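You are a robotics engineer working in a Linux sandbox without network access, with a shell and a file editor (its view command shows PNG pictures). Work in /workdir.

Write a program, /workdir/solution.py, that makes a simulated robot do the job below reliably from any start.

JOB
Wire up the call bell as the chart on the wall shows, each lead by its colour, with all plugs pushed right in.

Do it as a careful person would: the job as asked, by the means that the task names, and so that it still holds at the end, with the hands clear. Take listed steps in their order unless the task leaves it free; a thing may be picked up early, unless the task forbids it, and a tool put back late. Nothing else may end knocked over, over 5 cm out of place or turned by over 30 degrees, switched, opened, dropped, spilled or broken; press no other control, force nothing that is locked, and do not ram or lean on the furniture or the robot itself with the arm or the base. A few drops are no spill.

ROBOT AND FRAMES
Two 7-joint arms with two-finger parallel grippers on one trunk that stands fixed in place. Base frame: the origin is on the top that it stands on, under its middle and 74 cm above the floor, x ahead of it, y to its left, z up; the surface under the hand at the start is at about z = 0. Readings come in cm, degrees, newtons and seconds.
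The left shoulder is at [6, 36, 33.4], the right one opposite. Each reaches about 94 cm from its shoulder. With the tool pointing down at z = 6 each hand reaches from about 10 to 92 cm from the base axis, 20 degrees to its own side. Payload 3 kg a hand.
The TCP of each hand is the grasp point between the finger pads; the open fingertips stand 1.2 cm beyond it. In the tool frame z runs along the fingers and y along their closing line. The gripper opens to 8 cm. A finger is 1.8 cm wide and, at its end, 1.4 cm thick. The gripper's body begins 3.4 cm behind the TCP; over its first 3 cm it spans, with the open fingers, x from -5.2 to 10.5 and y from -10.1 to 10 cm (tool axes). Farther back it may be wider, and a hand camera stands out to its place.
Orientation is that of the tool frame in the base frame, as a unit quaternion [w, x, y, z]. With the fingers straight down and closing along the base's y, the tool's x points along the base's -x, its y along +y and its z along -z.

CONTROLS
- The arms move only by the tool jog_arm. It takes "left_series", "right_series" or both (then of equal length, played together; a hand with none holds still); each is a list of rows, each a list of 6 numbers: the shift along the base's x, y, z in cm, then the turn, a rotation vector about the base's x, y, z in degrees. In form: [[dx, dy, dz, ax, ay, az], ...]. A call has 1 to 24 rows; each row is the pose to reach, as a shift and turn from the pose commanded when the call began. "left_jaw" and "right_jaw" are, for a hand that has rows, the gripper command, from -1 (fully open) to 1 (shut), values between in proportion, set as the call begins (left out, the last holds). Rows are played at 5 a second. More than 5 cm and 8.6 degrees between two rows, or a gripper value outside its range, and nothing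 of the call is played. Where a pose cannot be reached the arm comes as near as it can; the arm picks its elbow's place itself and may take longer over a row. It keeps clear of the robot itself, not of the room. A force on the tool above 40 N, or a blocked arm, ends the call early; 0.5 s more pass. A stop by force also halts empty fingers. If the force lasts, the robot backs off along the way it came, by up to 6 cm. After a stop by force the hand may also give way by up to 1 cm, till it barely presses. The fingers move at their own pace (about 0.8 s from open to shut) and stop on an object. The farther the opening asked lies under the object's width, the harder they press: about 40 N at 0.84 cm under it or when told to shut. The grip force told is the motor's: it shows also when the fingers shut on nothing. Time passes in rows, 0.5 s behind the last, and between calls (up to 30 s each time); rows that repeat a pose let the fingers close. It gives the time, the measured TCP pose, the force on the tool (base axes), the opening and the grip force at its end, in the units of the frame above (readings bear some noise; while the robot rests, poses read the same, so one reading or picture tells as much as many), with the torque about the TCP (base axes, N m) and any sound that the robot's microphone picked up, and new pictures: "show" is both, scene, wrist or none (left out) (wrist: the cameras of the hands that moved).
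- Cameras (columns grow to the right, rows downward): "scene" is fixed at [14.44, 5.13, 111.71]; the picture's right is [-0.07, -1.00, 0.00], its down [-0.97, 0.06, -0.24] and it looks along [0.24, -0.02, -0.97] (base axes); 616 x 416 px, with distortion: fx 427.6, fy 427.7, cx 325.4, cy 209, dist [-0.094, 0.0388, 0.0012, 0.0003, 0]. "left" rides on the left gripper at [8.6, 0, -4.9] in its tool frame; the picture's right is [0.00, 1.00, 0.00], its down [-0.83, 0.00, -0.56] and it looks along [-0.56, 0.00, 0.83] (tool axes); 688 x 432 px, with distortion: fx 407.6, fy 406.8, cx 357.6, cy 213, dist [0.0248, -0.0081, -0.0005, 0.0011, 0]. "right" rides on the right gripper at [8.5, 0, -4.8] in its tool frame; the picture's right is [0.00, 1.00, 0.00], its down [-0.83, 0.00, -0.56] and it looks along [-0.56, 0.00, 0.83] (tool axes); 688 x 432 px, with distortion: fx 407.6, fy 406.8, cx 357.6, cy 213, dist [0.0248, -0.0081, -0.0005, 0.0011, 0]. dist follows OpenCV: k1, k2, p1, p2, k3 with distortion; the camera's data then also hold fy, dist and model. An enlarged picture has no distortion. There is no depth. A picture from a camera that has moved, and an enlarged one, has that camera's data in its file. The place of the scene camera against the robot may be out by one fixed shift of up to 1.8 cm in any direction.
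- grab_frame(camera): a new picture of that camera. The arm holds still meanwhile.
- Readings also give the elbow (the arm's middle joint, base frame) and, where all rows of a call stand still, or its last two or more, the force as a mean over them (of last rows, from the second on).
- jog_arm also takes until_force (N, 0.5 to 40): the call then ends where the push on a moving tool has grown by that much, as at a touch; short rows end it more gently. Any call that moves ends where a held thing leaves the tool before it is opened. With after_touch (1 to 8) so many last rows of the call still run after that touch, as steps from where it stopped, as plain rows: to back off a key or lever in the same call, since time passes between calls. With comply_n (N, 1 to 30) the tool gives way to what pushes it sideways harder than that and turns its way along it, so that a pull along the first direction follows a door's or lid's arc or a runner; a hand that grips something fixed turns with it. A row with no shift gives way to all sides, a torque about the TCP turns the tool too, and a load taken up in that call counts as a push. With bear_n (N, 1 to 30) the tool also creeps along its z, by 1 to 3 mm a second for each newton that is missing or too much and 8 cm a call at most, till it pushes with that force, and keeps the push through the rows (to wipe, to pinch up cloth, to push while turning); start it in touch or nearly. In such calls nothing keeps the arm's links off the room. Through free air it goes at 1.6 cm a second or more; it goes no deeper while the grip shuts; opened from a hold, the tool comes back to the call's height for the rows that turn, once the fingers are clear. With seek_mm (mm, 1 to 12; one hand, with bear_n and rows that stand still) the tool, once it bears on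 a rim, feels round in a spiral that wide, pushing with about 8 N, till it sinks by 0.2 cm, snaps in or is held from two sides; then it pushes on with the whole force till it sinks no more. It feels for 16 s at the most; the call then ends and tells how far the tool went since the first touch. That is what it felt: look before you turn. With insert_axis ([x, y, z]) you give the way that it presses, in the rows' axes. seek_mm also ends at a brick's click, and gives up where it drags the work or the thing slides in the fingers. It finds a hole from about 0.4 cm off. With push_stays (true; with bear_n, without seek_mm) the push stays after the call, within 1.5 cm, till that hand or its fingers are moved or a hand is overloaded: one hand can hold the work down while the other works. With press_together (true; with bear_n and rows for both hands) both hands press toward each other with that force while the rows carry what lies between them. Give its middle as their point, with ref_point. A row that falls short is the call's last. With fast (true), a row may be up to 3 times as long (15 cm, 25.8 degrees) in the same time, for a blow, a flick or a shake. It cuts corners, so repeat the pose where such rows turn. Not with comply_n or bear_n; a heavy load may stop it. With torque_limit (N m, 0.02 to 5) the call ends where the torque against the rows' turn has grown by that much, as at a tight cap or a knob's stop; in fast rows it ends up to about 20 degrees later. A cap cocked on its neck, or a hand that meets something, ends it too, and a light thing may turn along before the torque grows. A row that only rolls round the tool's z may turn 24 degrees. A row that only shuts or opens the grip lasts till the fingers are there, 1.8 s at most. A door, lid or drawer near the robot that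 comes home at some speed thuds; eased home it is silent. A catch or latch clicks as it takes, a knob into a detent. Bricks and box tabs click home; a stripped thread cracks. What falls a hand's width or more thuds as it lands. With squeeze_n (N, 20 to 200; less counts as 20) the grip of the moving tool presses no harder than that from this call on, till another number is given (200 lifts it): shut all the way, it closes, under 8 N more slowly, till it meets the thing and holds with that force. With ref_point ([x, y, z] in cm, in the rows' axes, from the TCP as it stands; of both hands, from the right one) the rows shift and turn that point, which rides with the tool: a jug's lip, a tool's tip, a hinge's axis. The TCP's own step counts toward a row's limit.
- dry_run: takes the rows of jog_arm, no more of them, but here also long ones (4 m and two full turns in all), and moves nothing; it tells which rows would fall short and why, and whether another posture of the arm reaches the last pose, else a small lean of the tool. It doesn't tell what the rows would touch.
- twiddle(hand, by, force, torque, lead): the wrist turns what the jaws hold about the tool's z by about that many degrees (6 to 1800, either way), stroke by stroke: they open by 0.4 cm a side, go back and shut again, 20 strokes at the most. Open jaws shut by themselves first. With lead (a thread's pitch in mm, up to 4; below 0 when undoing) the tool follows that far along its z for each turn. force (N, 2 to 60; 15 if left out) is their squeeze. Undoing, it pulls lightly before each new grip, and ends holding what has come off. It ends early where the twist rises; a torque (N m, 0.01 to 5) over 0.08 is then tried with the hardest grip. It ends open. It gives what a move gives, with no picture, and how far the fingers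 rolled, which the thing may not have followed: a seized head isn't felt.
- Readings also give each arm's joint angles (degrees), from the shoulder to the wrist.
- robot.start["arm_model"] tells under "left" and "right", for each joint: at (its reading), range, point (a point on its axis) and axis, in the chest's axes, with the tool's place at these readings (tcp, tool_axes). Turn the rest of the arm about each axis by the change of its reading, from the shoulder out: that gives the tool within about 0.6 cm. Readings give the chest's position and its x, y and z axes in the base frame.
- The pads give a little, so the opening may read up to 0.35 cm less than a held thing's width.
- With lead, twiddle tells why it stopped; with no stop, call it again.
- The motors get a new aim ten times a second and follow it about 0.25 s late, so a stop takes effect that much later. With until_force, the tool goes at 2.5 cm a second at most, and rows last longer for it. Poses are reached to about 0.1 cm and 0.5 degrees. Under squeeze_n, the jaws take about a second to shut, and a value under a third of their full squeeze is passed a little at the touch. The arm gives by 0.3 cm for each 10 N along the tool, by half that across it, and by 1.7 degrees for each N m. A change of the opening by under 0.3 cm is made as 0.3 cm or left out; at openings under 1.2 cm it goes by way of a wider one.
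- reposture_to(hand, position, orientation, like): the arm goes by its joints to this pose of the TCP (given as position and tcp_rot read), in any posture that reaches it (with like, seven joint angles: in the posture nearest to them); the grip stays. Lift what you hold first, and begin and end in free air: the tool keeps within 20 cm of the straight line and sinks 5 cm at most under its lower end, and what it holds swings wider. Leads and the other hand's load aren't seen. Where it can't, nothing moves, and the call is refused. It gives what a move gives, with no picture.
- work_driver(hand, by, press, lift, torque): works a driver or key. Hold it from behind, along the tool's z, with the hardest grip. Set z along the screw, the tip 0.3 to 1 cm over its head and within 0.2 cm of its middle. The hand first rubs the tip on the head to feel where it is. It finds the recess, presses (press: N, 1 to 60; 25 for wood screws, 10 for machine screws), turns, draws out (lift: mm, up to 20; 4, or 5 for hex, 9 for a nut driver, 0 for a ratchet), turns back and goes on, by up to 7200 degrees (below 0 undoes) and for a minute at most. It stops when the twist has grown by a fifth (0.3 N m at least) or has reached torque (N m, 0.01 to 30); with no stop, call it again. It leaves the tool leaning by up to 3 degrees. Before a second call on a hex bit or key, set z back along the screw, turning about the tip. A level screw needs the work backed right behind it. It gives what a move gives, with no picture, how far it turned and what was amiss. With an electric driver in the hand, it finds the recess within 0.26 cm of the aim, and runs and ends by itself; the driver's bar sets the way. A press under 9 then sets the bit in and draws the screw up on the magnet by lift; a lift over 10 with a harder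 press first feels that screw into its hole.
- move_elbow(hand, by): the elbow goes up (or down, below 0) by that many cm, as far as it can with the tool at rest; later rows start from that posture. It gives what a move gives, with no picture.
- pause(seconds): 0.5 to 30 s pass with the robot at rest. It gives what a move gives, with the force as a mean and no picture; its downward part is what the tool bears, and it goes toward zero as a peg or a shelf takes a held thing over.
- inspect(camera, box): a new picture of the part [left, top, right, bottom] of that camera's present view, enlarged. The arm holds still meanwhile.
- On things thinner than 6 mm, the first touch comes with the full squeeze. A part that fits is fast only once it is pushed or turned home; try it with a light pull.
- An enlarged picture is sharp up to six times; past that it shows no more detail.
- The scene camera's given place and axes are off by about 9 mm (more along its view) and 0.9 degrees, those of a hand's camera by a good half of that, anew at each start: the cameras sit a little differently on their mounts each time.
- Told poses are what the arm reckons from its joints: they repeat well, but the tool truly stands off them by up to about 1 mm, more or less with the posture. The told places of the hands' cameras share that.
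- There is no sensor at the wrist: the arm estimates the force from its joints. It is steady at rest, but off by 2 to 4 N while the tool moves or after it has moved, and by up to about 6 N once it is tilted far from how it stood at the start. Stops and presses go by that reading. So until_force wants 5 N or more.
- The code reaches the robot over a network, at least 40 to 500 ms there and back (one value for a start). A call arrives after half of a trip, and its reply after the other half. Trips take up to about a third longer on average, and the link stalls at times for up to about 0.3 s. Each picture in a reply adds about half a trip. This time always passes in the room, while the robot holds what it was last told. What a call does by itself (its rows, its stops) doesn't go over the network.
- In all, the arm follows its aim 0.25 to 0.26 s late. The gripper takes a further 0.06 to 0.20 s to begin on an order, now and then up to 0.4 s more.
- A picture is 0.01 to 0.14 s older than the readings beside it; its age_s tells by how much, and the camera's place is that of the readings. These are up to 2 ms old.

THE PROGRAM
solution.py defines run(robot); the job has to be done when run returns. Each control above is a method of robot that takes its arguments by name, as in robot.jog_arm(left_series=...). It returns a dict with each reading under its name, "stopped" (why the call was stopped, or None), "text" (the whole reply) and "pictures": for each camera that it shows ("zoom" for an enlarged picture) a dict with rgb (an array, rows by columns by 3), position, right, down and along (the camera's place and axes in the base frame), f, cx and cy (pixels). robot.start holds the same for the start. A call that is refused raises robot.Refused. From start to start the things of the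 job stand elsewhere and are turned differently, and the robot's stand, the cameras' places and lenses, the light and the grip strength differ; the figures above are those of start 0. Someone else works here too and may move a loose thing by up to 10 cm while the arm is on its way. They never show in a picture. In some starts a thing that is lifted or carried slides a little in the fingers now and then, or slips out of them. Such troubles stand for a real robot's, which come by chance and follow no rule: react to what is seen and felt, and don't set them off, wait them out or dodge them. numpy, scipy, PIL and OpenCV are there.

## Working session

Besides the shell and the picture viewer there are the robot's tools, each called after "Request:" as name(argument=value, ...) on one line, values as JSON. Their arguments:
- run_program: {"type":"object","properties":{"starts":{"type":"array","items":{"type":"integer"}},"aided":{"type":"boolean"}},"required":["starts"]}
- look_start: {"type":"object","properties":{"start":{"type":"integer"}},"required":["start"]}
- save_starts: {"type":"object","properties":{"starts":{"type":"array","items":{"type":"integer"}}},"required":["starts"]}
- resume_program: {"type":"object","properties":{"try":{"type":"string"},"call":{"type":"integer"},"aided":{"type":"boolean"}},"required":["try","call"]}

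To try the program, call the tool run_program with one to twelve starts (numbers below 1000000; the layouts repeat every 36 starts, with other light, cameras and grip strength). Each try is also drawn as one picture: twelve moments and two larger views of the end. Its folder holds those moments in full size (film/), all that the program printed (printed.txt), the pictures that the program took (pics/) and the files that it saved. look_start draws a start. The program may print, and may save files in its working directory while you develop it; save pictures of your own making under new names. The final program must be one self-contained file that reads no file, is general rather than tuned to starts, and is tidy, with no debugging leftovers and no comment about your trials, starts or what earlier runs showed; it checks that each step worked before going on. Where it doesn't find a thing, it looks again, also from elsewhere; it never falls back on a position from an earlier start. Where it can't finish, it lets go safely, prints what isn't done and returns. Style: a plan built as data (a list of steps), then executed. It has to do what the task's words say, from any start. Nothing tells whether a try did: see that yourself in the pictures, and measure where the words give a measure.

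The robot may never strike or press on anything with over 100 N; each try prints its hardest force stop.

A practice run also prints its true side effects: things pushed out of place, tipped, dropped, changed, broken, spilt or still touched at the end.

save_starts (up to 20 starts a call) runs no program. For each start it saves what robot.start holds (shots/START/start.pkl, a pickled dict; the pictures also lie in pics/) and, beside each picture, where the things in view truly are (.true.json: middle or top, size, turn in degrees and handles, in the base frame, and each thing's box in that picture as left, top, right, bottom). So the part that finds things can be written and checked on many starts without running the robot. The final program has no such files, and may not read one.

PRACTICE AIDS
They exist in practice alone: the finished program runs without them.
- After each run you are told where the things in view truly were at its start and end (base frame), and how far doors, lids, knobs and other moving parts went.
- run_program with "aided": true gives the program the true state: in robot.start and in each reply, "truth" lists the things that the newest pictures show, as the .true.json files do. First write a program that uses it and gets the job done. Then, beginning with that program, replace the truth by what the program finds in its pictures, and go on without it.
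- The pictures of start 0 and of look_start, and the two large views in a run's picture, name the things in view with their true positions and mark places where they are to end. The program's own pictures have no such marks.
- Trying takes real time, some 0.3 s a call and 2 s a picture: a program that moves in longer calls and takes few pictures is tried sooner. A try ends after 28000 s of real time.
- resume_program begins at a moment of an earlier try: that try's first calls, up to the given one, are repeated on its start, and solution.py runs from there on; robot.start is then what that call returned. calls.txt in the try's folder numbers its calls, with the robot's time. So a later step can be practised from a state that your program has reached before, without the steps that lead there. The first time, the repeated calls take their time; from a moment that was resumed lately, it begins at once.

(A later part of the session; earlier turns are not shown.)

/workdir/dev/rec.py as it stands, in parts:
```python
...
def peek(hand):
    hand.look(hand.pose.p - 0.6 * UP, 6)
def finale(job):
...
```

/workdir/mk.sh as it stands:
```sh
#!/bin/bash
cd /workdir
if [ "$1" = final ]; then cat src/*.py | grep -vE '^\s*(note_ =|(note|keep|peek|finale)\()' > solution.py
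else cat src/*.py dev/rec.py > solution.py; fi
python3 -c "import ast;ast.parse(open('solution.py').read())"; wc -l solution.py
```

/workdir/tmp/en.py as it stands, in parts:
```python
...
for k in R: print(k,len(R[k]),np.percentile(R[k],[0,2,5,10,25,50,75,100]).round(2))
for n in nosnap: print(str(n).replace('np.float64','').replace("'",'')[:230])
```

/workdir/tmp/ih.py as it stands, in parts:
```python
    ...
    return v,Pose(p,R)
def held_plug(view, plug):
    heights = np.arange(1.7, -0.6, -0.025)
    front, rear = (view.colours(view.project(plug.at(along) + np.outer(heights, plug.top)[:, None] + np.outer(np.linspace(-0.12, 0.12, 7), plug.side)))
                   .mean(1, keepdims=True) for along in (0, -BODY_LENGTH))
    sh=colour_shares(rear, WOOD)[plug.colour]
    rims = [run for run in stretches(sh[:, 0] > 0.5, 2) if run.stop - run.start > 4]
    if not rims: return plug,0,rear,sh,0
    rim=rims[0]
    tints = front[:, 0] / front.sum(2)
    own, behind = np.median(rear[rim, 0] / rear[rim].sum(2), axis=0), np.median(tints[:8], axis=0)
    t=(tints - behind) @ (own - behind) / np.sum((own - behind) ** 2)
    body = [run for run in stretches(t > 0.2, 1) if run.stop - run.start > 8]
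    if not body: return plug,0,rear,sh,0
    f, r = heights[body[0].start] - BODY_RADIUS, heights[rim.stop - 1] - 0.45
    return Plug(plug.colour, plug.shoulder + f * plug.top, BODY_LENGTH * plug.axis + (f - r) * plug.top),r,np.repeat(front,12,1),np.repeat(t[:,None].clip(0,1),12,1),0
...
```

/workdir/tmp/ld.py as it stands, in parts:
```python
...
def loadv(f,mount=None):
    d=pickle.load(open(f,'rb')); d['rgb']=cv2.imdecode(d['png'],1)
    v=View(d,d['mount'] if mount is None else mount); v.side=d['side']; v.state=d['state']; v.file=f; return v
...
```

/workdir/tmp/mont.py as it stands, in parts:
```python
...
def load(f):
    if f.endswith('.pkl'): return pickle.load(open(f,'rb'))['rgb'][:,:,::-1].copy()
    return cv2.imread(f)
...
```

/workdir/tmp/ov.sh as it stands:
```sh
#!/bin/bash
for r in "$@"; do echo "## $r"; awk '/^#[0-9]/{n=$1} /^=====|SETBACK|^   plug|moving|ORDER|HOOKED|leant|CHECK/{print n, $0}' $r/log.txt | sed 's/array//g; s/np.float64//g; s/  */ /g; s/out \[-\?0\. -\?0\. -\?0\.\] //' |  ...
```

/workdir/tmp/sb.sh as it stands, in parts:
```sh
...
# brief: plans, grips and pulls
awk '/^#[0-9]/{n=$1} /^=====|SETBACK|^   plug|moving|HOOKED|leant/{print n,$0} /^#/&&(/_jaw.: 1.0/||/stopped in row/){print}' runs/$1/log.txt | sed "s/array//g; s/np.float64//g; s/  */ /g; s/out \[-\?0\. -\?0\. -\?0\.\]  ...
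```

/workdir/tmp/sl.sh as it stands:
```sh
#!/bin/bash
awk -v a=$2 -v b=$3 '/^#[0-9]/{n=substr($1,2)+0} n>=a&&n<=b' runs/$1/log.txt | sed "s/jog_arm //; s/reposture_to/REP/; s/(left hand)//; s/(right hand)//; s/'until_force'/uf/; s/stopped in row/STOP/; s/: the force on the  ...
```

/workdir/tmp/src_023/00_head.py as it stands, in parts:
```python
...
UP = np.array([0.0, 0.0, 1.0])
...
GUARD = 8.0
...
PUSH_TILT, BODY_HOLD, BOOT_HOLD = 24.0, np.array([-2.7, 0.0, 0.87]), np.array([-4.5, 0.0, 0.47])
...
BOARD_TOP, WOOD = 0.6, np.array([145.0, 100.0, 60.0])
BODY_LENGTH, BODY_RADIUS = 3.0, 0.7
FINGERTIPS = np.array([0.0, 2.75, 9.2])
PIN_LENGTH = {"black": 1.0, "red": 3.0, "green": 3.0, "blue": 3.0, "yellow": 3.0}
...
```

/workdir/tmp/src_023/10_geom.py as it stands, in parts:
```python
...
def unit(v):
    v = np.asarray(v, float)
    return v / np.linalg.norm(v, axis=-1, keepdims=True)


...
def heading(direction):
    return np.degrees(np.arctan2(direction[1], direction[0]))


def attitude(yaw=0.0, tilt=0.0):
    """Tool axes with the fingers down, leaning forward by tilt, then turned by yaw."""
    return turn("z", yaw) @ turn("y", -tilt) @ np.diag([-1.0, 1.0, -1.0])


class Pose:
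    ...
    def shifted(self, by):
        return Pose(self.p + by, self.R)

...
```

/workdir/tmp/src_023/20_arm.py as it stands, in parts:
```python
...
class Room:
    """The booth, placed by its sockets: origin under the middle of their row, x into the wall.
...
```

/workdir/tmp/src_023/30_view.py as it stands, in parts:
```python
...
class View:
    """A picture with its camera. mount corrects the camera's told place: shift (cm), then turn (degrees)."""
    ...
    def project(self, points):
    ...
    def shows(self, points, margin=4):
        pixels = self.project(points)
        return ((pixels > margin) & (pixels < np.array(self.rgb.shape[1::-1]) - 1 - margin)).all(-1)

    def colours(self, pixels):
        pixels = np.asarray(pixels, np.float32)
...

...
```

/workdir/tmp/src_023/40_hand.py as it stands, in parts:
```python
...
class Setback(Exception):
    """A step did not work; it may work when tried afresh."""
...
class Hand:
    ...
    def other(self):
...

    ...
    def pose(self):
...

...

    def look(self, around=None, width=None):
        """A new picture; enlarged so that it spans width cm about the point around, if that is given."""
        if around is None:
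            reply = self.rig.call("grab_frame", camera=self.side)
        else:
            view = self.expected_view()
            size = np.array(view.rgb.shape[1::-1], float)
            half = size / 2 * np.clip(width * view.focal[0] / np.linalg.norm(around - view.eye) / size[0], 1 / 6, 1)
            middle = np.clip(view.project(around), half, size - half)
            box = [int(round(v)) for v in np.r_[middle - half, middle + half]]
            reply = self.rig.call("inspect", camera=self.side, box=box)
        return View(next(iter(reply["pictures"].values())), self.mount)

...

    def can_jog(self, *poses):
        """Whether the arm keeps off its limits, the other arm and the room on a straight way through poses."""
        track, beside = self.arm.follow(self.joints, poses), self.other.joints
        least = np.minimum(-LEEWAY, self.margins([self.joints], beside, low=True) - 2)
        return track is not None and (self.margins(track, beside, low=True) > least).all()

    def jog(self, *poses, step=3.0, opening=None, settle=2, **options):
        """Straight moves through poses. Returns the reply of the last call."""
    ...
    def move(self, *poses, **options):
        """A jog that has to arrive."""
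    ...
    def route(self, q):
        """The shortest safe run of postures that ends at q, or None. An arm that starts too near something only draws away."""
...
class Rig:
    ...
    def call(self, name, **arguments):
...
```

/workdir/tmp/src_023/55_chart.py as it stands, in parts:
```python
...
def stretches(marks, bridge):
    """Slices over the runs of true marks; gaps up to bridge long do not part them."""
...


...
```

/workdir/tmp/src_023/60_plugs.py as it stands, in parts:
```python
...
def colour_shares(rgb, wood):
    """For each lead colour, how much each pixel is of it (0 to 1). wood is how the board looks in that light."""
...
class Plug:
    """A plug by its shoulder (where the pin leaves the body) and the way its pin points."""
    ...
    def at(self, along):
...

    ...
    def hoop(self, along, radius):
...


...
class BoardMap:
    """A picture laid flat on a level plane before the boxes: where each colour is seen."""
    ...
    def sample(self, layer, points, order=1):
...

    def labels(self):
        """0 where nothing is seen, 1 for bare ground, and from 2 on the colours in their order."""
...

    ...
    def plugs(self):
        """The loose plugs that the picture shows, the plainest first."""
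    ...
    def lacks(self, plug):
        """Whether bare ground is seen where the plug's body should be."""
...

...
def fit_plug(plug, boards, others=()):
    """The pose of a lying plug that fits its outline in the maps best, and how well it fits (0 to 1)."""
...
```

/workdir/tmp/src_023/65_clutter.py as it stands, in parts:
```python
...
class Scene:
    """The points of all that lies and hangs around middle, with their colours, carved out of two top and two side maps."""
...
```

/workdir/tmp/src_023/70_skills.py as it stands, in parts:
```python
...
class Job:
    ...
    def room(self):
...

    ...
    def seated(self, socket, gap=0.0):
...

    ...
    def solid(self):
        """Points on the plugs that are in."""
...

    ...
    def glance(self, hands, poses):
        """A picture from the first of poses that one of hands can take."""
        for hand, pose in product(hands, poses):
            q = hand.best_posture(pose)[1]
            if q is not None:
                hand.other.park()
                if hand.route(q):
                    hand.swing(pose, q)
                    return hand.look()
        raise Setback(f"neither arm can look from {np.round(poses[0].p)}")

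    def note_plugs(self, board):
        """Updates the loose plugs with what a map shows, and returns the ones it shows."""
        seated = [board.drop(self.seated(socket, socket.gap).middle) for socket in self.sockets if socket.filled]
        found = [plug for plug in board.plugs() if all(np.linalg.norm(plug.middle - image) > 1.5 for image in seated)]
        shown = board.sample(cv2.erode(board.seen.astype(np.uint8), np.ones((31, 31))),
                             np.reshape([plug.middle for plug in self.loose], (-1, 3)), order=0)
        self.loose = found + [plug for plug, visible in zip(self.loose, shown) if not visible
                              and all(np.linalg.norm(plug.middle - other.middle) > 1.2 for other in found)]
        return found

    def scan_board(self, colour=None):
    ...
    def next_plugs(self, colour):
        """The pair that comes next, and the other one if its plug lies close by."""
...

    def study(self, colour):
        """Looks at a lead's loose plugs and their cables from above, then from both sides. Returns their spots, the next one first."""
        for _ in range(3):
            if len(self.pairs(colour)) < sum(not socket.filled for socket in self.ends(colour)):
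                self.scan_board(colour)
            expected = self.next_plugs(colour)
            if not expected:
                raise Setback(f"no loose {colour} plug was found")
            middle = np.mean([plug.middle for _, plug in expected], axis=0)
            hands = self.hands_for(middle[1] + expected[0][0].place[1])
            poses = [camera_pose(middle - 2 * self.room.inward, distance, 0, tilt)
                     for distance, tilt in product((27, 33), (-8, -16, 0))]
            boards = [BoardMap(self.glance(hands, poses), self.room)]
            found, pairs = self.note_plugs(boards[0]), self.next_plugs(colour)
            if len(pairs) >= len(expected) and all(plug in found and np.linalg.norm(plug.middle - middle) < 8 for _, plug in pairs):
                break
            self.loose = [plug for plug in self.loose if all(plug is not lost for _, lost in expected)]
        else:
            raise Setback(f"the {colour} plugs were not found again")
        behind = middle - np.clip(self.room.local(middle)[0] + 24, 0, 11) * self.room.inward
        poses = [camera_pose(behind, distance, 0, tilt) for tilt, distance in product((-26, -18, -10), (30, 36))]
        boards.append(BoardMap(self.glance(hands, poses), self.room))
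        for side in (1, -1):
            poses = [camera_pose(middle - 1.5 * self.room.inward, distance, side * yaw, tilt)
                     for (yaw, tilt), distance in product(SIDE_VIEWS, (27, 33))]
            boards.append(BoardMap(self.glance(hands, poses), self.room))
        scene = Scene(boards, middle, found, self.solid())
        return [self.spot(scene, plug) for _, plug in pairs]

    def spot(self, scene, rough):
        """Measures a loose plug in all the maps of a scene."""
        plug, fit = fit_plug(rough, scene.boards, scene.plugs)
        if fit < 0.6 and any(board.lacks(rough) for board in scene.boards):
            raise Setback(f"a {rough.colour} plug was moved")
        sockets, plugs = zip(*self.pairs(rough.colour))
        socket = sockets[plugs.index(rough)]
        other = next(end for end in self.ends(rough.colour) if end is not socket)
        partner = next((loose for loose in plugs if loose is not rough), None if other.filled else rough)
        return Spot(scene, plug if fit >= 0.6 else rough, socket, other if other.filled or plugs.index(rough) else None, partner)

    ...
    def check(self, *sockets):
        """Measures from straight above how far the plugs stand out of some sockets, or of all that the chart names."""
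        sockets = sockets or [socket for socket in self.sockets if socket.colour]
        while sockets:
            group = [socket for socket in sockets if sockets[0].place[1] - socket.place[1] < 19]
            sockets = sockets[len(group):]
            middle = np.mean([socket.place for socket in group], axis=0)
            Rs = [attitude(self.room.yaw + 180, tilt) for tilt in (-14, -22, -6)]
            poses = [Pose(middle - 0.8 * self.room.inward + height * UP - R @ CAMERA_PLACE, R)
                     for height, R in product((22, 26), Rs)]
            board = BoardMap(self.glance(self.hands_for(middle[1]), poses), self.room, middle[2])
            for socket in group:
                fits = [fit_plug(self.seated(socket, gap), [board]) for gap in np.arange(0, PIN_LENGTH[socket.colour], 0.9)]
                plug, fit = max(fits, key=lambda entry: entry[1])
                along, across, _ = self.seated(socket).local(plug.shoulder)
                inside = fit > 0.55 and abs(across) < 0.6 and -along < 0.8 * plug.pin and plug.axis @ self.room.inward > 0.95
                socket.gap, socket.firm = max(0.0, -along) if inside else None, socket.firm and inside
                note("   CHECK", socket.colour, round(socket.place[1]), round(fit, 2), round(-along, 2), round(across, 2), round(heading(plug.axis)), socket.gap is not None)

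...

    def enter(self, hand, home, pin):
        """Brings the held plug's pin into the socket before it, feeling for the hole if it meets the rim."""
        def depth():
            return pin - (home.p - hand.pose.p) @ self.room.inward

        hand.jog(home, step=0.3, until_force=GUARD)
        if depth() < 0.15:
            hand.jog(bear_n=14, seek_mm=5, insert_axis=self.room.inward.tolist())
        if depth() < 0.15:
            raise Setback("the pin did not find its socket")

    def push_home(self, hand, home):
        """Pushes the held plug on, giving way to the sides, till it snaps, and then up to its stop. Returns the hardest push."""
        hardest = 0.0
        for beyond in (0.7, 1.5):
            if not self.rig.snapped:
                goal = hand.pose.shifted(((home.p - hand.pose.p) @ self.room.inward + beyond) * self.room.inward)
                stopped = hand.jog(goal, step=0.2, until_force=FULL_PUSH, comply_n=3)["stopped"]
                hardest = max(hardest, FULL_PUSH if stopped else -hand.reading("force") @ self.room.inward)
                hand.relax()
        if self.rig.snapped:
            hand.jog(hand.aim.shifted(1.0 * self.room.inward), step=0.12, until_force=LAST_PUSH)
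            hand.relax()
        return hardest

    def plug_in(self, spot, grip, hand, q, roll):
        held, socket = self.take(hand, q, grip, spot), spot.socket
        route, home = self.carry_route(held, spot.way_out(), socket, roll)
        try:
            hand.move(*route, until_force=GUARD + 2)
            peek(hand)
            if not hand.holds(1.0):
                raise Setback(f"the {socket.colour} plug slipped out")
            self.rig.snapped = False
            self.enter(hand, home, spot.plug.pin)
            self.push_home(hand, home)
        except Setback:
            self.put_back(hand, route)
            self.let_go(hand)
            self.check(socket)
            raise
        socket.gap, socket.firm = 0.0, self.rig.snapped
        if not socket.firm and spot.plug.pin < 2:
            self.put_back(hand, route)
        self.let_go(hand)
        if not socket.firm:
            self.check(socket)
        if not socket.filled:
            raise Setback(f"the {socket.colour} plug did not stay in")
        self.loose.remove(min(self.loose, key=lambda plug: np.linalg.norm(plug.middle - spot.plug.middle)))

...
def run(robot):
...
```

```bash
cd /workdir && cat tmp/ld.py | head -30; cat > tmp/hid.py <<'E'
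exec(open('/workdir/tmp/ld.py').read())
def note(*a): pass
r='runs/023_start111/'
for a,b in ((255,300),(640,720)):
    mem=[]
    for f in sorted(glob.glob(r+'v*.pkl')):
        n=int(os.path.basename(f)[1:5])
        if a<=n<=b and ('scan' in f or 'study' in f):
            d=pickle.load(open(f,'rb')); room=Room(*d['room'],0); B=BoardMap(loadv(f),room)
            P=[p for p in B.plugs() if p.colour=='red' and p.middle[0]<45]
            def frac(plug):
                body=np.vstack([plug.hoop(al,0.3) for al in np.linspace(0.3-BODY_LENGTH,-0.3,5)]); L=B.sample(B.labels(),body,order=0)
                return round((L==1).mean(),2),round((L==3).mean(),2),round(fit_plug(plug,[B])[1],2)
            T=[(t['centre'],t['yaw']+90) for t in d['state'].get('truth',[]) if t['name']=='red plug' and t['centre'][0]<45]
            print(os.path.basename(f)[:-4],[(p.shoulder[:2].round(1).tolist(),round(heading(p.axis))) for p in P],'mem',[frac(p) for p in mem],T if n in(277,647) else '')
            mem=P+[m for m in mem if all(np.linalg.norm(m.middle-p.middle)>1.2 for p in P)]
E
python3 tmp/hid.py | sed 's/np.float64//g'
```

```text
import sys,glob,pickle,json,os,time
exec(''.join(open(f).read() for f in sorted(glob.glob('/workdir/src/*.py'))))
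def loadv(f,mount=None):
    d=pickle.load(open(f,'rb')); d['rgb']=cv2.imdecode(d['png'],1)
    v=View(d,d['mount'] if mount is None else mount); v.side=d['side']; v.state=d['state']; v.file=f; return v
def save(f,rgb): cv2.imwrite(f,np.clip(rgb,0,255).astype(np.uint8)[...,::-1])
np.set_printoptions(precision=2,suppress=True,linewidth=200)
def truth(n):
    out=[]
    for c in ('scene','left','right'):
        for t in json.load(open(f'/workdir/shots/{n%36}/pics/000_{c}.true.json'))['things']:
            if 'plug' in t['name'] and not any(np.allclose(t['centre'],o[3]) for o in out):
                a=np.array([np.cos(np.radians(t['yaw']+90)),np.sin(np.radians(t['yaw']+90)),0]); L=t['size'][2]
                out.append((t['name'].split()[0],np.array(t['centre'])+a*(4-L/2),a,t['centre']))
    return out
def roomof(f):
    d=pickle.load(open(f,'rb')); return Room(d['room'][0],d['room'][1],0)
def vtruth(v):
    out=[]
    for t in v.state.get('truth',[]):
        if 'plug' in t['name']:
            a=turn('z',t['yaw']+90)[:,0]; out.append((t['name'].split()[0],np.array(t['centre'])+a*(4-t['size'][2]/2),a,t['tilt']))
    return out
def err(p,T):
    c,s,a,tilt=min(T,key=lambda t:np.linalg.norm(t[1]-p.shoulder)+100*(t[0]!=p.colour)); d=p.shoulder-s
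    return np.array([d@a,d@np.cross(UP,a),d[2],(heading(p.axis)-heading(a)+180)%360-180,np.degrees(p.axis[2]),tilt-90])
v0262_r_scan_board [([34.6, -3.6], -3), ([34.3, 3.1], -1)] mem [] 
v0267_l_scan_board [([34.3, 3.0], 1)] mem [((0.0), (0.33), (0.77)), ((0.0), (0.76), (0.87))] 
v0272_r_scan_board [([34.5, -3.6], -3), ([34.3, 3.0], -1)] mem [((0.0), (0.72), (0.81)), ((0.0), (0.78), (0.86))] 
v0277_l_study [([34.4, 2.9], -2)] mem [((0.0), (0.74), (0.83)), ((0.0), (0.7), (0.82))] [([33.8, 2.9, 1.3], 1.0), ([33.9, -3.7, 1.3], 0.0)]
v0282_r_scan_board [([34.6, -3.6], -3), ([34.3, 3.0], -1)] mem [((0.0), (0.72), (0.8)), ((0.0), (0.77), (0.86))] 
v0287_l_study [([34.4, 3.0], 0)] mem [((0.0), (0.73), (0.84)), ((0.0), (0.71), (0.83))] 
v0292_r_scan_board [([34.5, -3.6], -3), ([34.3, 3.0], -2)] mem [((0.0), (0.73), (0.8)), ((0.0), (0.79), (0.86))] 
v0297_l_study [([34.4, 3.0], -1)] mem [((0.0), (0.74), (0.83)), ((0.0), (0.67), (0.8))] 
v0647_r_study [] mem [] [([34.4, 3.7, 1.3], 33.0)]
v0650_r_scan_board [] mem [] 
v0655_l_scan_board [([34.9, 4.1], 34)] mem [] 
v0661_r_study [] mem [((0.0), (0.7), (0.79))] 
v0664_r_scan_board [] mem [((0.0), (0.45), (0.7))] 
v0669_l_scan_board [([35.0, 4.1], 34)] mem [((0.0), (0.67), (0.85))] 
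v0675_r_study [] mem [((0.0), (0.7), (0.78))] 
v0678_r_scan_board [] mem [((0.0), (0.44), (0.71))] 
v0683_l_scan_board [([35.0, 4.1], 34)] mem [((0.0), (0.67), (0.84))] 
v0689_r_study [] mem [((0.0), (0.71), (0.79))] 
v0692_r_scan_board [] mem [((0.02), (0.42), (0.69))] 
v0697_l_scan_board [([34.9, 4.1], 34)] mem [((0.0), (0.69), (0.88))] 
v0703_r_study [] mem [((0.0), (0.71), (0.8))] 
v0706_r_scan_board [] mem [((0.01), (0.42), (0.7))] 
v0711_l_scan_board [([35.0, 4.1], 34)] mem [((0.0), (0.68), (0.84))] 
v0717_r_study [] mem [((0.0), (0.7), (0.8))] 
v0720_r_scan_board [] mem [((0.0), (0.44), (0.7))] 
```

```bash
cd /workdir && tmp/sl.sh 023_start110 278 292 | cut -c1-150; tmp/sl.sh 023_start31 246 250 | cut -c1-150; tmp/ov.sh runs/023_start137 | sed -n 4,40p | cut -c1-150
```

```text
#278 picture right study
   plug black [39.1  2.4  1.3] -67 to 20 push 23.9 ('left',-0.0) out [-0.  0.  0.] cable 19 []
   moving lever 0 skew 0 crowd 0.7 awk 2.3 snag 0.1 [39.1  2.4  1.3] -> [37.4  8.3  1.3] -74 trouble 0.0  black cost 6.2
#279 REP right 0 {} -> p=[30.03,-16.02,35.96] F=[0.3,0.6,-0.7] o=8.0 q=[3,-53,30,153,24,76,17] DEV 0 
#280 REP right 0 {} -> p=[27.98,-35.05,59.99] F=[0.0,0.2,-1.0] o=8.0 q=[2,-52,0,121,0,111,2] DEV 0 
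#281 REP left 0 {} -> p=[42.06,32.01,39.98] F=[0.8,-1.2,0.7] o=2.46 q=[6,-35,0,142,0,73,6] DEV 0 
#282 REP left 0 {} -> p=[38.31,4.22,12.93] F=[0.0,-1.4,-0.2] o=2.46 q=[67,5,-20,152,28,12,-45] DEV 4 
#283 left 3 {'left': 0.42500000000000004} -> p=[38.32,4.22,12.96] F=[0.0,-1.4,-0.1] o=2.46 q=[67,5,-20,152,28,12,-45]  
#284 left 5 {uf: 8.0} -> p=[38.4,4.17,6.9] F=[-0.5,-1.3,1.0] o=2.46 q=[56,17,-5,148,51,6,-65]  
#285 picture left take
   truth black plug [38.6,3.8,1.7] -71.0 75  
#286 left 12 {uf: 8.0} -> p=[38.8,3.38,2.23] F=[-0.2,-1.7,1.0] o=2.46 q=[40,29,12,133,113,1,-134]  
#287 left 3 {'left': 1.0} -> p=[38.8,3.39,2.24] F=[-0.1,-1.7,1.0] o=1.27 q=[40,29,12,133,113,2,-134]  
SETBACK Setback('the left arm has no room for its next move') 
#288 left 3 {'left': 0.4} -> p=[38.79,3.39,2.23] F=[-0.3,-1.7,0.9] o=2.37 q=[40,29,12,133,113,1,-134]  
#289 left 4 {uf: 10.0} -> p=[38.26,4.9,6.41] F=[0.8,-1.1,0.1] o=2.37 q=[31,20,21,142,97,0,-117]  
#290 left 5 {uf: 10.0} -> p=[38.27,4.89,14.03] F=[-0.3,-2.3,-1.4] o=2.37 q=[36,3,15,153,56,7,-76]  
#291 left 4 {uf: 10.0} -> p=[38.3,4.87,17.49] F=[0.2,-0.4,-0.9] o=2.37 q=[34,-4,14,156,44,12,-64]  
#292 left 4 {uf: 10.0} -> p=[38.25,4.9,21.04] F=[0.0,-2.1,-1.3] o=2.37 q=[32,-10,14,156,36,18,-57]  
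===== wire the black lead
#246 picture left study
   plug yellow [ 40.3 -14.3   1.4] -36 to -26 push 21.0 ('left',0.0) out [-0.  0. -0.] cable 18 []
   moving lever 2 skew 0 crowd 0.1 awk 3.5 snag 0.0 [ 40.3 -14.3   1.4] -> [ 37.1 -16.1   1.3] -50 trouble 0.0  yellow cost 6.1
#247 REP left 0 {} -> p=[34.16,-9.08,12.28] F=[1.5,1.2,-2.1] o=7.97 q=[98,21,-29,139,62,0,-37] DEV 2 
#248 left 3 {'left': 0.625} -> p=[34.16,-9.08,12.25] F=[1.4,1.3,-1.8] o=1.47 q=[98,21,-29,139,62,0,-37]  
SETBACK Setback('the left arm has no room for its next move') 
#249 left 3 {'left': 0.4} -> p=[34.16,-9.08,12.25] F=[1.4,1.3,-1.7] o=2.37 q=[98,21,-29,139,62,0,-37]  
#250 left 3 {uf: 10.0} -> p=[34.17,-9.05,13.98] F=[1.1,2.1,-2.1] o=2.37 q=[105,19,-37,141,55,2,-31]  
#48 ORDER ('black', 'green', 'red', 'blue', 'yellow')
#48 ===== wire the black lead
#62 plug black [37.8 28.1 1.3] -19 to 35 push 7.9 ('right', -0.0) cable 20 [(([35.5, 21.8, 1.3]), -58, (5.7))]
#62 moving lever 5 skew 0 crowd 0.2 awk 5.4 snag 0.0 [37.8 28.1 1.3] -> [37.9 31.6 1.3] -2 trouble 0.0 black cost 9.3
#87 plug black [37.5 29.8 1.3] -19 to 35 push 0.0 ('right', -0.0) cable 20 [(([35.5, 21.8, 1.3]), -58, (9.1))]
#87 moving lever 1 skew 0 crowd 1.5 awk 3.0 snag 2.2 [35.5 21.8 1.3] -> [41.4 11.1 1.3] -29 trouble 0.0 black cost 20.7
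#110 plug black [41.4 11.4 1.3] -24 to 24 push 9.6 ('right', -0.0) cable 20 []
#110 moving lever 15 skew 0 crowd 0.0 awk 6.0 snag 0.0 [41.4 11.4 1.3] -> [40. 16.5 1.3] -1 trouble 0.0 black cost 15.5
#133 plug black [38.9 13.3 1.3] -34 to 24 push 4.2 ('right', -0.0) cable 20 []
#163 plug black [39.9 32.8 1.3] 26 to 35 push 0.0 ('right', -0.0) cable 20 []
#191 ORDER ('red', 'green', 'blue', 'yellow')
#191 ===== wire the red lead
#205 plug red [32.4 12.8 1.3] -7 to 19 push 6.6 ('right', -0.0) cable 20 [(([33. , 7.7, 1.3]), -69, (0.0))]
#205 moving lever 2 skew 0 crowd 0.0 awk 2.0 snag 0.0 [32.4 12.8 1.3] -> [29.5 12.9 1.3] -3 trouble 0.0 red cost 6.9
#228 plug red [29.5 13. 1.3] -3 to 19 push 0.0 ('right', -0.0) cable 15 [(([33. , 7.7, 1.3]), -70, (0.0))]
#260 plug red [33.8 4.9 1.3] -60 to -7 push 0.0 None cable 21 []
#260 moving lever 0 skew 0 crowd 0.0 awk 0.6 snag 0.0 [33.8 4.9 1.3] -> [40.3 5.3 1.3] -36 trouble 0.0 red cost 3.1
#286 plug red [40.3 5.3 1.3] -40 to -7 push 22.4 ('right', 0.0) cable 20 []
#286 moving lever 0 skew 0 crowd 0.0 awk 2.1 snag 0.0 [40.3 5.3 1.3] -> [40.3 0.8 1.3] -40 trouble 0.0 red cost 4.0
#310 plug red [40.3 0.7 1.3] -47 to -7 push 0.0 ('left', 0.0) cable 20 []
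#340 ORDER ('green', 'blue', 'yellow')
#340 ===== wire the green lead
#354 plug green [43.5 8.4 1.3] -30 to 10 push 0.0 None cable 20 []
#354 moving lever 0 skew 0 crowd 0.0 awk 2.5 snag 0.0 [43.5 8.4 1.3] -> [43.6 5.7 1.3] -18 trouble 0.0 green cost 3.7
#378 plug green [45.1 24. 1.3] 6 to 10 push 1.5 ('right', -0.0) out [-2.9 -0.3 0. ] cable 20 []
#395 CHECK green 10 0.0 0.03 0.03 0 False
#395 SETBACK Setback("the right hand did not get to its place (stopped in row 10 (right hand): the force on the tool changed by as much as was asked; 
#395 ===== wire the green lead
#407 plug green [42.3 24.1 1.3] 14 to 10 push 0.0 ('right', -0.0) cable 19 []
#439 plug green [43.4 5.3 1.3] -29 to -2 push 5.6 ('right', 0.0) cable 20 []
#439 moving lever 0 skew 0 crowd 1.8 awk 1.8 snag 0.0 [43.4 5.3 1.3] -> [45. 2.5 1.3] -22 trouble 0.0 green cost 6.8
#463 plug green [44.8 2.1 1.3] -34 to -2 push 0.0 None cable 20 []
#463 moving lever 1 skew 28 crowd 0.0 awk 4.3 snag 0.0 [44.8 2.1 1.3] -> [44.8 5.1 1.3] -34 trouble 0.0 green cost 13.7
#487 plug green [44.7 4.7 1.3] -36 to -2 push 3.5 ('right', 0.0) cable 20 []
#513 ORDER ('blue', 'yellow')
#513 ===== wire the blue lead
#525 plug blue [ 42.9 -17.3 1.3] -3 to -16 push 0.0 ('left', 0.0) cable 20 [(([ 40.5, -22.7, 1.3]), -36, (0.0))]
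```

```bash
cd /workdir && python3 - <<'E'
import re
def sub(f,a,b):
    s=open(f).read(); assert s.count(a)==1,(f,a,s.count(a)); open(f,'w').write(s.replace(a,b))
f='src/40_hand.py'; s=open(f).read()
a=s.index('    def look(self'); b=s.index('    def can_jog')
s=s[:a]+'''    def look(self):
        return View(self.rig.call("grab_frame", camera=self.side)["pictures"][self.side], self.mount)

'''+s[b:]
open(f,'w').write(s)
sub('dev/rec.py','hand.look(hand.pose.p - 0.6 * UP, 6)','hand.look()')
open('src/60_plugs.py','a').write('''

def pin_rise(view, plug):
    """How far a held plug's tip stands higher than meant, by the top edges of its shoulder and its boot; 0 if they do not show."""
    heights = np.arange(1.7, -0.6, -0.025)
    strip = np.outer(heights, plug.top)[:, None] + np.outer(np.linspace(-0.12, 0.12, 7), plug.side)
    front, rear = (view.colours(view.project(plug.at(along) + strip)).mean(1) + 1 for along in (0, -BODY_LENGTH))
    rims = [run for run in stretches(colour_shares(rear[None], WOOD)[plug.colour][0] > 0.5, 10) if run.stop - run.start > 4]
    if not rims or plug.colour == "black":
        return 0.0
    tints, own = unit(front), unit(np.median(rear[rims[0]], axis=0))
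    behind = np.median(tints[:8], axis=0)
    tinted = (tints - behind) @ (own - behind) > TINT * np.sum((own - behind) ** 2)
    body = max(stretches(tinted, 1), key=lambda run: run.stop - run.start if heights[run.start] > 0 else 0, default=rims[0])
    shoulder, boot = heights[body.start] - BODY_RADIUS, heights[rims[0].stop - 1] - BOOT_RADIUS
    return float(np.clip(shoulder + (shoulder - boot) * plug.pin / BODY_LENGTH, -1.2, 1.2))
''')
sub('src/00_head.py','BODY_LENGTH, BODY_RADIUS = 3.0, 0.7','BODY_LENGTH, BODY_RADIUS, BOOT_RADIUS = 3.0, 0.7, 0.45')
s=open('tmp/ih.py').read()
s=s[:s.index('def held_plug')]+'''
rows=pickle.load(open('tmp/peeks.pkl','rb')); D=[]
for f,c,t,s in rows:
    if c=='black': continue
    v,hp=loadv(f); M=hp.R@attitude(0,PUSH_TILT).T
    nom=Plug(c,hp.p-M@BODY_HOLD,M[:,0])
    if v.shows(nom.hoop(0,0.9)).all(): D.append((v,nom,s[2]+3.5*np.sin(np.radians(t))))
np.set_printoptions(precision=2,suppress=True)
for TINT in (0.1,0.14,0.18,0.22,0.26):
    e=np.array([pin_rise(v,n)-t for v,n,t in D]); print(TINT,len(e),np.percentile(e,[0,2,10,50,90,98,100]),(np.abs(e)>0.25).sum(),[(n.colour,round(float(x),1)) for x,(v,n,t) in zip(e,D) if abs(x)>0.25][:8])
'''
open('tmp/ih.py','w').write(s)
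E
python3 tmp/ih.py
```

```text
0.1 178 [-0.1  -0.03  0.01  0.07  0.26  1.13  1.23] 19 [('blue', 1.0), ('blue', 1.0), ('blue', 1.2), ('blue', 1.2), ('blue', 1.0), ('blue', 0.3), ('blue', 1.1), ('blue', 1.1)]
0.14 178 [-0.6  -0.07 -0.    0.06  0.14  0.88  1.18] 11 [('blue', 0.4), ('blue', 1.1), ('blue', 1.1), ('blue', 0.5), ('blue', -0.6), ('blue', 0.3), ('blue', 0.8), ('blue', 1.0)]
0.18 178 [-0.65 -0.07 -0.01  0.05  0.13  0.36  1.13] 6 [('blue', 0.4), ('blue', 0.4), ('blue', 0.4), ('blue', -0.6), ('blue', 0.5), ('blue', 1.1)]
0.22 178 [-0.98 -0.65 -0.03  0.05  0.11  0.19  1.13] 11 [('blue', -0.5), ('blue', 0.3), ('blue', -0.7), ('blue', 0.3), ('green', -0.6), ('blue', -0.6), ('green', -0.7), ('green', -1.0)]
0.26 178 [-1.03 -0.79 -0.09  0.04  0.11  0.16  0.38] 18 [('green', -0.8), ('blue', -0.5), ('green', -0.6), ('blue', -0.8), ('blue', 0.3), ('green', -0.7), ('green', -0.3), ('blue', -0.6)]
```

```bash
cd /workdir && python3 - <<'E'
def sub(f,a,b):
    s=open(f).read(); assert s.count(a)==1,(f,a,s.count(a)); open(f,'w').write(s.replace(a,b))
sub('src/60_plugs.py','> TINT * np.sum','> 0.18 * np.sum')
f='src/70_skills.py'; s=open(f).read()
a=s.index('    def enter(self'); b=s.index('    def push_home')
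s=s[:a]+'''    def enter(self, hand, front, home, socket):
        """Brings the held plug's pin into the socket. If it meets the rim, it is aimed anew and then feels for the hole."""
        pin, inward = PIN_LENGTH[socket.colour], self.room.inward

        def entered():
            return (home.p - hand.pose.p) @ inward < 0.75 * pin + 0.1

        hand.jog(home, step=0.3, until_force=GUARD)
        if not entered():
            hand.move(front)
            aimed = front.shifted(-pin_rise(hand.look(), self.seated(socket, (home.p - front.p) @ inward)) * UP)
            note("   AIM", np.round(front.p - aimed.p, 2))
            hand.move(aimed)
            hand.jog(aimed.shifted((0.6 + pin / 3) * inward), home, step=0.3, until_force=GUARD)
        if not entered():
            hand.jog(bear_n=14, seek_mm=5, insert_axis=inward.tolist())
        if not entered():
            raise Setback("the pin did not find its socket")

'''+s[b:]
open(f,'w').write(s)
sub(f,"self.enter(hand, home, spot.plug.pin)","self.enter(hand, route[-1], home, socket)")
sub(f,"if not socket.firm and spot.plug.pin < 2:","if not socket.firm:")
sub(f,'''        shown = board.sample(cv2.erode(board.seen.astype(np.uint8), np.ones((31, 31))),
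                             np.reshape([plug.middle for plug in self.loose], (-1, 3)), order=0)
        self.loose = found + [plug for plug, visible in zip(self.loose, shown) if not visible
                              and all(np.linalg.norm(plug.middle - other.middle) > 1.2 for other in found)]
        return found
''','''        self.loose = found + [plug for plug in self.loose if not board.lacks(plug)
                              and all(np.linalg.norm(plug.middle - other.middle) > 1.2 for other in found)]
''')
sub(f,'"""Updates the loose plugs with what a map shows, and returns the ones it shows."""','"""Updates the loose plugs with what a map shows; those that are covered or out of its view are kept."""')
sub(f,'''            found, pairs = self.note_plugs(boards[0]), self.next_plugs(colour)
            if len(pairs) >= len(expected) and all(plug in found and np.linalg.norm(plug.middle - middle) < 8 for _, plug in pairs):
                break
            self.loose = [plug for plug in self.loose if all(plug is not lost for _, lost in expected)]
''','''            self.note_plugs(boards[0])
            pairs = self.next_plugs(colour)
            if len(pairs) >= len(expected) and all(np.linalg.norm(plug.middle - middle) < 8 for _, plug in pairs):
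                break
''')
sub(f,"scene = Scene(boards, middle, found, self.solid())","scene = Scene(boards, middle, list(self.loose), self.solid())")
sub(f,'''        if fit < 0.6 and any(board.lacks(rough) for board in scene.boards):
''','''        if fit < 0.6 and any(board.lacks(rough) for board in scene.boards):
            self.loose.remove(rough)
''')
sub(f,"inside = fit > 0.55 and abs(across) < 0.6 and -along < 0.8 * plug.pin and plug.axis @ self.room.inward > 0.95",
"""square = abs(across) < 0.6 and plug.axis @ self.room.inward > 0.975
                inside = square and fit > (0.55 if socket.firm else 0.7) and -along < 0.8 * plug.pin""")
E
grep -h CHECK runs/0{17,20,23}_*/log.txt | awk '$8=="True"{print $4,$7,$5}' | python3 -c "
import sys,numpy as np
R=np.array([list(map(float,l.split())) for l in sys.stdin]); print(len(R),np.percentile(R,[0,1,5,50,95,99,100],axis=0).round(2)); print(R[(R[:,0]<0.72)|(abs(R[:,1])>5)][:30].tolist())"; grep -n "scene.plugs" src/*.py | cut -c1-170
```

```text
512 [[ 0.61 -3.   -0.18]
 [ 0.63 -1.   -0.08]
 [ 0.73 -1.   -0.04]
 [ 0.91  0.    0.04]
 [ 0.96  1.    0.15]
 [ 0.96 13.    1.05]
 [ 0.96 18.    1.09]]
[[0.67, -1.0, 0.08], [0.71, 0.0, -0.02], [0.64, 1.0, 0.02], [0.69, 0.0, 0.02], [0.66, 0.0, 0.03], [0.66, 0.0, 0.08], [0.63, 18.0, 0.86], [0.63, 18.0, 0.88], [0.63, 17.0, 0.87], [0.63, 18.0, 0.86], [0.61, 8.0, -0.18], [0.66, 13.0, 1.04], [0.65, 13.0, 1.05], [0.65, 12.0, 1.09], [0.63, 2.0, 0.9], [0.65, 12.0, 1.05], [0.66, 13.0, 1.07], [0.66, 12.0, 1.04], [0.63, 4.0, 0.9], [0.66, 13.0, 1.05], [0.65, 12.0, 1.04], [0.66, 13.0, 1.05], [0.62, 3.0, 0.91]]
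src/65_clutter.py:110:        pins = [other.hoop(along, 0.35) for other in scene.plugs for along in np.arange(0, other.pin, 0.3)
src/70_skills.py:171:        plug, fit = fit_plug(rough, scene.boards, scene.plugs)
src/70_skills.py:185:                if plug in spot.scene.plugs and np.linalg.norm(plug.middle - spot.plug.middle) < 4:
src/70_skills.py:307:            plug = fit_plug(spot.plug, [spot.scene.boards[0], close], spot.scene.plugs)[0]
src/70_skills.py:308:            if Outline(close, plug, spot.scene.plugs).overlap(plug) > 0.55 and np.linalg.norm(plug.middle - spot.plug.middle) < 0.6:
```

```bash
cd /workdir && cat mkres.sh; cat dev/res*.py 2>/dev/null | head -40; grep -n "^ *549 \|^549\|#549" runs/023_start110/calls.txt | head -3
```

```text
#!/bin/bash
# usage: mkres.sh run call colour [rest]
cd /workdir; ./mk.sh >/dev/null; cat dev/resume.py >> solution.py
cat >> solution.py <<EOT
PATIENCE = 9000.0
def run(robot):
    job = restore(robot, '$1', $2); job.lead = '$3'
    attempt(job, Step("wire the {job.lead} lead", Job.wire))
    for step in build_plan()[2:${4:-2}] + build_plan()[-2:]:
        if step.wanted(job):
            attempt(job, step)
    finale(job)
EOT


# ---- resume harness
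def restore(robot, run, call):
    class Proxy:
        Refused = robot.Refused
        start = pickle.load(open(f'/workdir/shots/{int(run.split("start")[1]) % 36}/start.pkl', 'rb'))
        def __getattr__(self, name): return getattr(robot, name)
    job = Job(Proxy())
    job.rig.call('pause', seconds=0.5)
    import glob; s = pickle.load(open([f for f in sorted(glob.glob(f'/workdir/runs/{run}/s*.pk')) if int(f[-7:-3]) <= call][-1], 'rb'))
    job.rig.room = Room(*s['room'], 0); job.loose = [Plug(*p) for p in s['loose']]
    for d in s['sockets']:
        k = Socket(d['place']); vars(k).update(d); k.firm = k.filled; job.sockets.append(k)
    for h, m in zip(job.hands, s['mounts']): h.mount = m; h.aim = h.pose
    return job
549:549 1497.6 s grab_frame
```

```bash
cd /workdir && ./mkres.sh 023_start31 176 yellow 2
```

```text
(no output)
```

Request:
resume_program(try="023_start31", call=176, aided=true)

```text
start 31: the program ran to its end; ended at 603 s after 58 calls; force stops 0; side effects: none; picture: runs/024_start31/film.png
truly, at the start (base frame, cm): black lead middle [33.4, 22.5, 0.9]; black plug middle [43.8, 28.6, 1.3], turned -76.0 degrees; black plug middle [45.4, 22.0, 1.3], turned -76.0 degrees; green lead middle [32.4, 12.2, 0.9]; green plug middle [44.6, 16.7, 1.3], turned -85.0 degrees; green plug middle [45.2, 9.9, 1.3], turned -85.0 degrees; red lead middle [26.0, 2.0, 0.8]; red plug middle [39.0, 3.3, 1.3], turned -99.0 degrees; red plug middle [37.9, -3.4, 1.3], turned -100.0 degrees; yellow lead middle [24.2, -13.4, 0.8]; yellow plug middle [36.1, -8.0, 1.3], turned -81.0 degrees; yellow plug middle [37.2, -14.7, 1.3], turned -81.0 degrees; blue lead middle [26.2, -27.6, 0.7]; blue plug middle [36.9, -20.3, 1.3], turned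 -70.0 degrees; blue plug middle [39.2, -26.6, 1.3], turned -70.0 degrees
truly, at the end (base frame, cm): black lead middle [33.4, 22.5, 0.9]; black plug middle [43.8, 28.6, 1.3], turned -76.0 degrees; black plug middle [45.4, 22.0, 1.3], turned -76.0 degrees; green lead middle [32.4, 12.2, 0.9]; green plug middle [44.6, 16.7, 1.3], turned -85.0 degrees; green plug middle [45.2, 9.9, 1.3], turned -85.0 degrees; red lead middle [39.6, 1.0, 2.8]; red plug middle [50.0, 14.0, 5.1], turned -90.0 degrees; red plug middle [50.0, -12.0, 5.1], turned -90.0 degrees; yellow lead middle [39.6, -12.3, 2.9]; yellow plug middle [50.0, 0.5, 5.1], turned -90.0 degrees; yellow plug middle [50.0, -25.5, 5.1], turned -90.0 degrees; blue lead middle [26.2, -27.6, 0.7]; blue plug middle [36.9, -20.3, 1.3], turned -70.0 degrees; blue plug middle [39.2, -26.6, 1.3], turned -70.0 degrees
done 4 calls 58 cpu 34
```

```bash
cd /workdir && grep -A14 INHAND runs/024_start31/log.txt | sed 's/jog_arm //; s/ g=.*q=\[[^]]*\]//; s/: the force.*//' | cut -c1-150; ./mkres.sh 023_start111 475 yellow 14
```

```text
   truth yellow plug [46.4, -25.5, 5.3] 1.0 97 INHAND [-0.   -0.01  0.19]
#22 t=501.0 left 15 {'until_force': 8.0} -> p=[44.88, -25.58, 5.94] F=[1.3, 1.6, -1.7] o=1.25  stopped in row 5 (left hand)
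#23 t=502.4 left 3 {} -> p=[44.26, -25.4, 6.01] F=[2.2, 1.2, -1.0] o=1.25  
#24 picture left enter
   AIM [0.   0.   0.75]
#25 t=504.3 left 3 {} -> p=[44.15, -25.48, 5.24] F=[1.8, 1.4, -0.5] o=1.25  
#26 t=506.7 left 16 {'until_force': 8.0} -> p=[45.54, -25.48, 5.27] F=[1.6, 0.6, -0.7] o=1.25  stopped in row 8 (left hand)
#27 t=511.0 left 17 {'until_force': 38.0, 'comply_n': 3} -> p=[46.7, -25.45, 5.39] F=[-0.5, -10.8, -5.3] o=1.28  
#28 t=512.4 left 3 {} -> p=[46.7, -25.47, 5.39] F=[-1.8, -5.5, -2.4] o=1.28  
#29 t=516.5 left 16 {'until_force': 38.0, 'comply_n': 3} -> p=[48.55, -25.41, 6.0] F=[5.7, -16.9, -2.2] o=1.28  
#30 t=517.9 left 3 {} -> p=[48.52, -25.45, 5.95] F=[-2.5, -4.4, 2.3] o=1.28  
#31 t=519.5 left 17 {'until_force': 8.0} -> p=[48.5, -25.47, 5.96] F=[0.5, 0.5, -1.1] o=1.28  stopped in row 3 (left hand)
#32 t=521.1 left 3 {'left_jaw': 0.4} -> p=[48.52, -25.45, 5.95] F=[1.2, 1.4, -1.1] o=2.37  
#33 t=524.2 left 4 {'until_force': 10.0} -> p=[46.75, -25.41, 10.04] F=[2.3, 1.8, -2.3] o=2.37  
#34 t=527.1 left 4 {'until_force': 10.0} -> p=[46.74, -25.4, 13.98] F=[2.6, 1.0, -1.1] o=2.37  
```

Request:
resume_program(try="023_start111", call=475, aided=true)

```text
start 111: the program ran to its end; ended at 1971 s after 270 calls; force stops 0; side effects: none; picture: runs/025_start111/film.png
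truly, at the start (base frame, cm): black lead middle [26.1, 27.2, 0.8]; black plug middle [37.8, 30.0, 1.3], turned -93.0 degrees; black plug middle [37.5, 23.2, 1.3], turned -93.0 degrees; green lead middle [28.6, 10.4, 0.9]; green plug middle [41.4, 13.3, 1.3], turned -92.0 degrees; green plug middle [41.1, 6.5, 1.3], turned -92.0 degrees; red lead middle [21.3, -0.7, 0.7]; red plug middle [33.8, 2.8, 1.3], turned -89.0 degrees; red plug middle [33.9, -3.9, 1.3], turned -89.0 degrees; yellow lead middle [28.7, -17.3, 0.9]; yellow plug middle [39.2, -9.2, 1.3], turned -65.0 degrees; yellow plug middle [41.5, -15.9, 1.3], turned -67.0 degrees; blue lead middle [26.4, -25.0, 0.9]; blue plug middle [38.1, -20.0, 1.3], turned -86.0 degrees; blue plug middle [39.6, -27.0, 1.3], turned -85.0 degrees
truly, at the end (base frame, cm): black lead middle [37.7, 25.2, 2.9]; black plug middle [49.0, 30.5, 5.1], turned -90.0 degrees; black plug middle [49.0, 19.5, 5.1], turned -90.0 degrees; green lead middle [37.8, -0.7, 2.5]; green plug middle [50.0, 5.0, 5.1], turned -90.0 degrees; green plug middle [49.9, -7.5, 5.1], turned -90.0 degrees; red lead middle [39.4, 1.0, 3.4]; red plug middle [50.0, 14.0, 5.1], turned -90.0 degrees; red plug middle [50.0, -12.0, 5.1], turned -90.0 degrees; yellow lead middle [39.8, -12.4, 3.4]; yellow plug middle [50.0, -25.5, 5.1], turned 90.0 degrees; yellow plug middle [50.0, 0.5, 5.1], turned 90.0 degrees; blue lead middle [42.0, -5.9, 3.6]; blue plug middle [50.0, -21.0, 5.1], turned -90.0 degrees; blue plug middle [50.0, 9.5, 5.1], turned -89.0 degrees
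could not wire the red lead: the left arm has no room for its next move
done 10 calls 270 cpu 270
```

```bash
cd /workdir && tmp/sl.sh 024_start31 35 60 | grep -v REP | sed 's/ q=\[[^]]*\]//' | cut -c1-140; echo; tmp/ov.sh runs/025_start111 | cut -c1-140 | head -24; grep -B3 -A9 AIM runs/025_start111/log.txt | sed 's/jog_arm //; s/ g=.*q=\[[^]]*\]//; s/: the force.*//' | cut -c1-150
```

```text
#35 left 4 {uf: 10.0} -> p=[46.73,-25.4,17.48] F=[2.0,1.3,-1.3] o=2.37  
#36 left 4 {uf: 10.0} -> p=[46.73,-25.42,20.99] F=[1.1,0.9,-1.0] o=2.37  
#38 left 3 {'left': -1.0} -> p=[42.6,-25.54,20.26] F=[1.4,1.3,-0.3] o=7.94  
#39 picture left check
   CHECK yellow -26 0.92 1.77 0.09 -1 True
#41 left 3 {'left': 0.42500000000000004} -> p=[42.41,-25.51,15.7] F=[2.3,0.3,-1.6] o=2.24  
#42 left 5 {uf: 8.0} -> p=[42.4,-25.51,9.71] F=[2.0,1.6,-0.5] o=2.24  
#43 left 12 {uf: 8.0} -> p=[44.24,-25.52,5.6] F=[2.6,1.3,0.1] o=2.24  
#44 left 3 {'left': 1.0} -> p=[44.25,-25.49,5.58] F=[2.6,2.1,0.1] o=0.54  
#45 left 15 {uf: 38.0,'comply_n': 3} -> p=[45.97,-25.48,5.61] F=[0.2,-1.6,-1.6] o=0.51  
      ['heard: snap']
#46 left 3 {} -> p=[45.97,-25.48,5.61] F=[-0.7,-0.1,-1.6] o=0.51  
#47 left 11 {uf: 15.0} -> p=[45.96,-25.49,5.62] F=[2.4,0.5,-1.0] o=0.54  STOP 7 
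#48 left 3 {} -> p=[45.96,-25.49,5.62] F=[1.2,-0.9,-0.2] o=0.54  
#49 left 3 {'left': 0.4} -> p=[46.07,-25.38,5.51] F=[1.9,1.1,-1.2] o=2.34  
#50 left 4 {uf: 10.0} -> p=[44.21,-25.34,9.63] F=[1.4,2.0,-2.3] o=2.34  
#51 left 4 {uf: 10.0} -> p=[44.2,-25.33,14.02] F=[1.9,2.4,-1.1] o=2.34  
#52 left 4 {uf: 10.0} -> p=[44.21,-25.33,17.51] F=[1.3,1.0,-1.7] o=2.34  
#53 left 4 {uf: 10.0} -> p=[44.21,-25.37,21.03] F=[1.5,1.4,-3.3] o=2.34  
#55 left 3 {'left': -1.0} -> p=[42.55,-25.5,20.21] F=[-0.1,1.1,0.4] o=8.0  
#56 picture left check
   CHECK yellow -26 0.9 -0.01 0.0 -1 True
===== let go
===== take the hands clear

## runs/025_start111
#1 ===== wire the yellow lead
#13 plug yellow [40.4 0.5 3.2] -9 to 1 push 3.2 ('left', -0.0) cable 20 []
#13 moving lever 0 skew 0 crowd 0.0 awk 0.2 snag 0.0 [40.4 0.5 3.2] -> [37.4 10.1 1.3] 15 trouble 0.0 yellow cost 4.3
#40 plug yellow [37.7 10. 1.3] 14 to 1 push 0.0 ('right', -0.0) cable 20 []
#74 plug yellow [ 34. -13.6 1.3] -56 to -25 push 0.4 ('left', 0.0) cable 22 []
#102 ORDER ('red',)
#102 ===== wire the red lead
#114 plug red [34.3 -3.8 1.3] 4 to -12 push 65.2 ('left', 0.0) out [-4.9 -0.4 0. ] cable 20 [(([34.4, 2.8, 1.3]), 63, (57.6))]
#114 moving lever 2 skew 0 crowd 0.0 awk 2.0 snag 0.0 [34.3 -3.8 1.3] -> [31.3 -5.4 1.3] -1 trouble 0.0 red cost 5.3
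#137 plug red [31.4 -5.3 1.3] 0 to -12 push 0.0 ('left', 0.0) cable 20 [(([34.4, 2.8, 1.3]), 63, (53.2))]
#137 moving lever 2 skew 0 crowd 0.0 awk 2.0 snag 0.0 [34.4 2.8 1.3] -> [34.4 10.7 1.3] 15 trouble 0.0 red cost 7.5
#162 plug red [34.4 10.4 1.3] 14 to 14 push 0.0 ('right', -0.0) cable 20 []
#194 plug red [31.6 -6.5 1.3] -71 to -12 push 38.0 None cable 16 []
#194 moving lever 0 skew 0 crowd 0.2 awk 2.6 snag 0.0 [31.6 -6.5 1.3] -> [31.6 -9.5 1.3] -71 trouble 0.0 red cost 5.4
#218 plug red [31.5 -9.4 1.3] -79 to -12 push 0.3 ('left', 0.0) cable 16 []
#220 SETBACK Setback('the left arm has no room for its next move') 
#223 ===== wire the red lead
#235 plug red [31.5 -9.4 1.3] -79 to -12 push 0.2 ('left', 0.0) cable 16 []
#253 ===== check all plugs
#259 CHECK black 31 0.88 0.0 -0.11 0 True
#259 CHECK black 20 0.78 0.07 -0.05 0 True
#259 CHECK red 14 0.87 0.05 -0.07 0 True
#262 CHECK blue 10 0.94 0.01 -0.07 1 True
```

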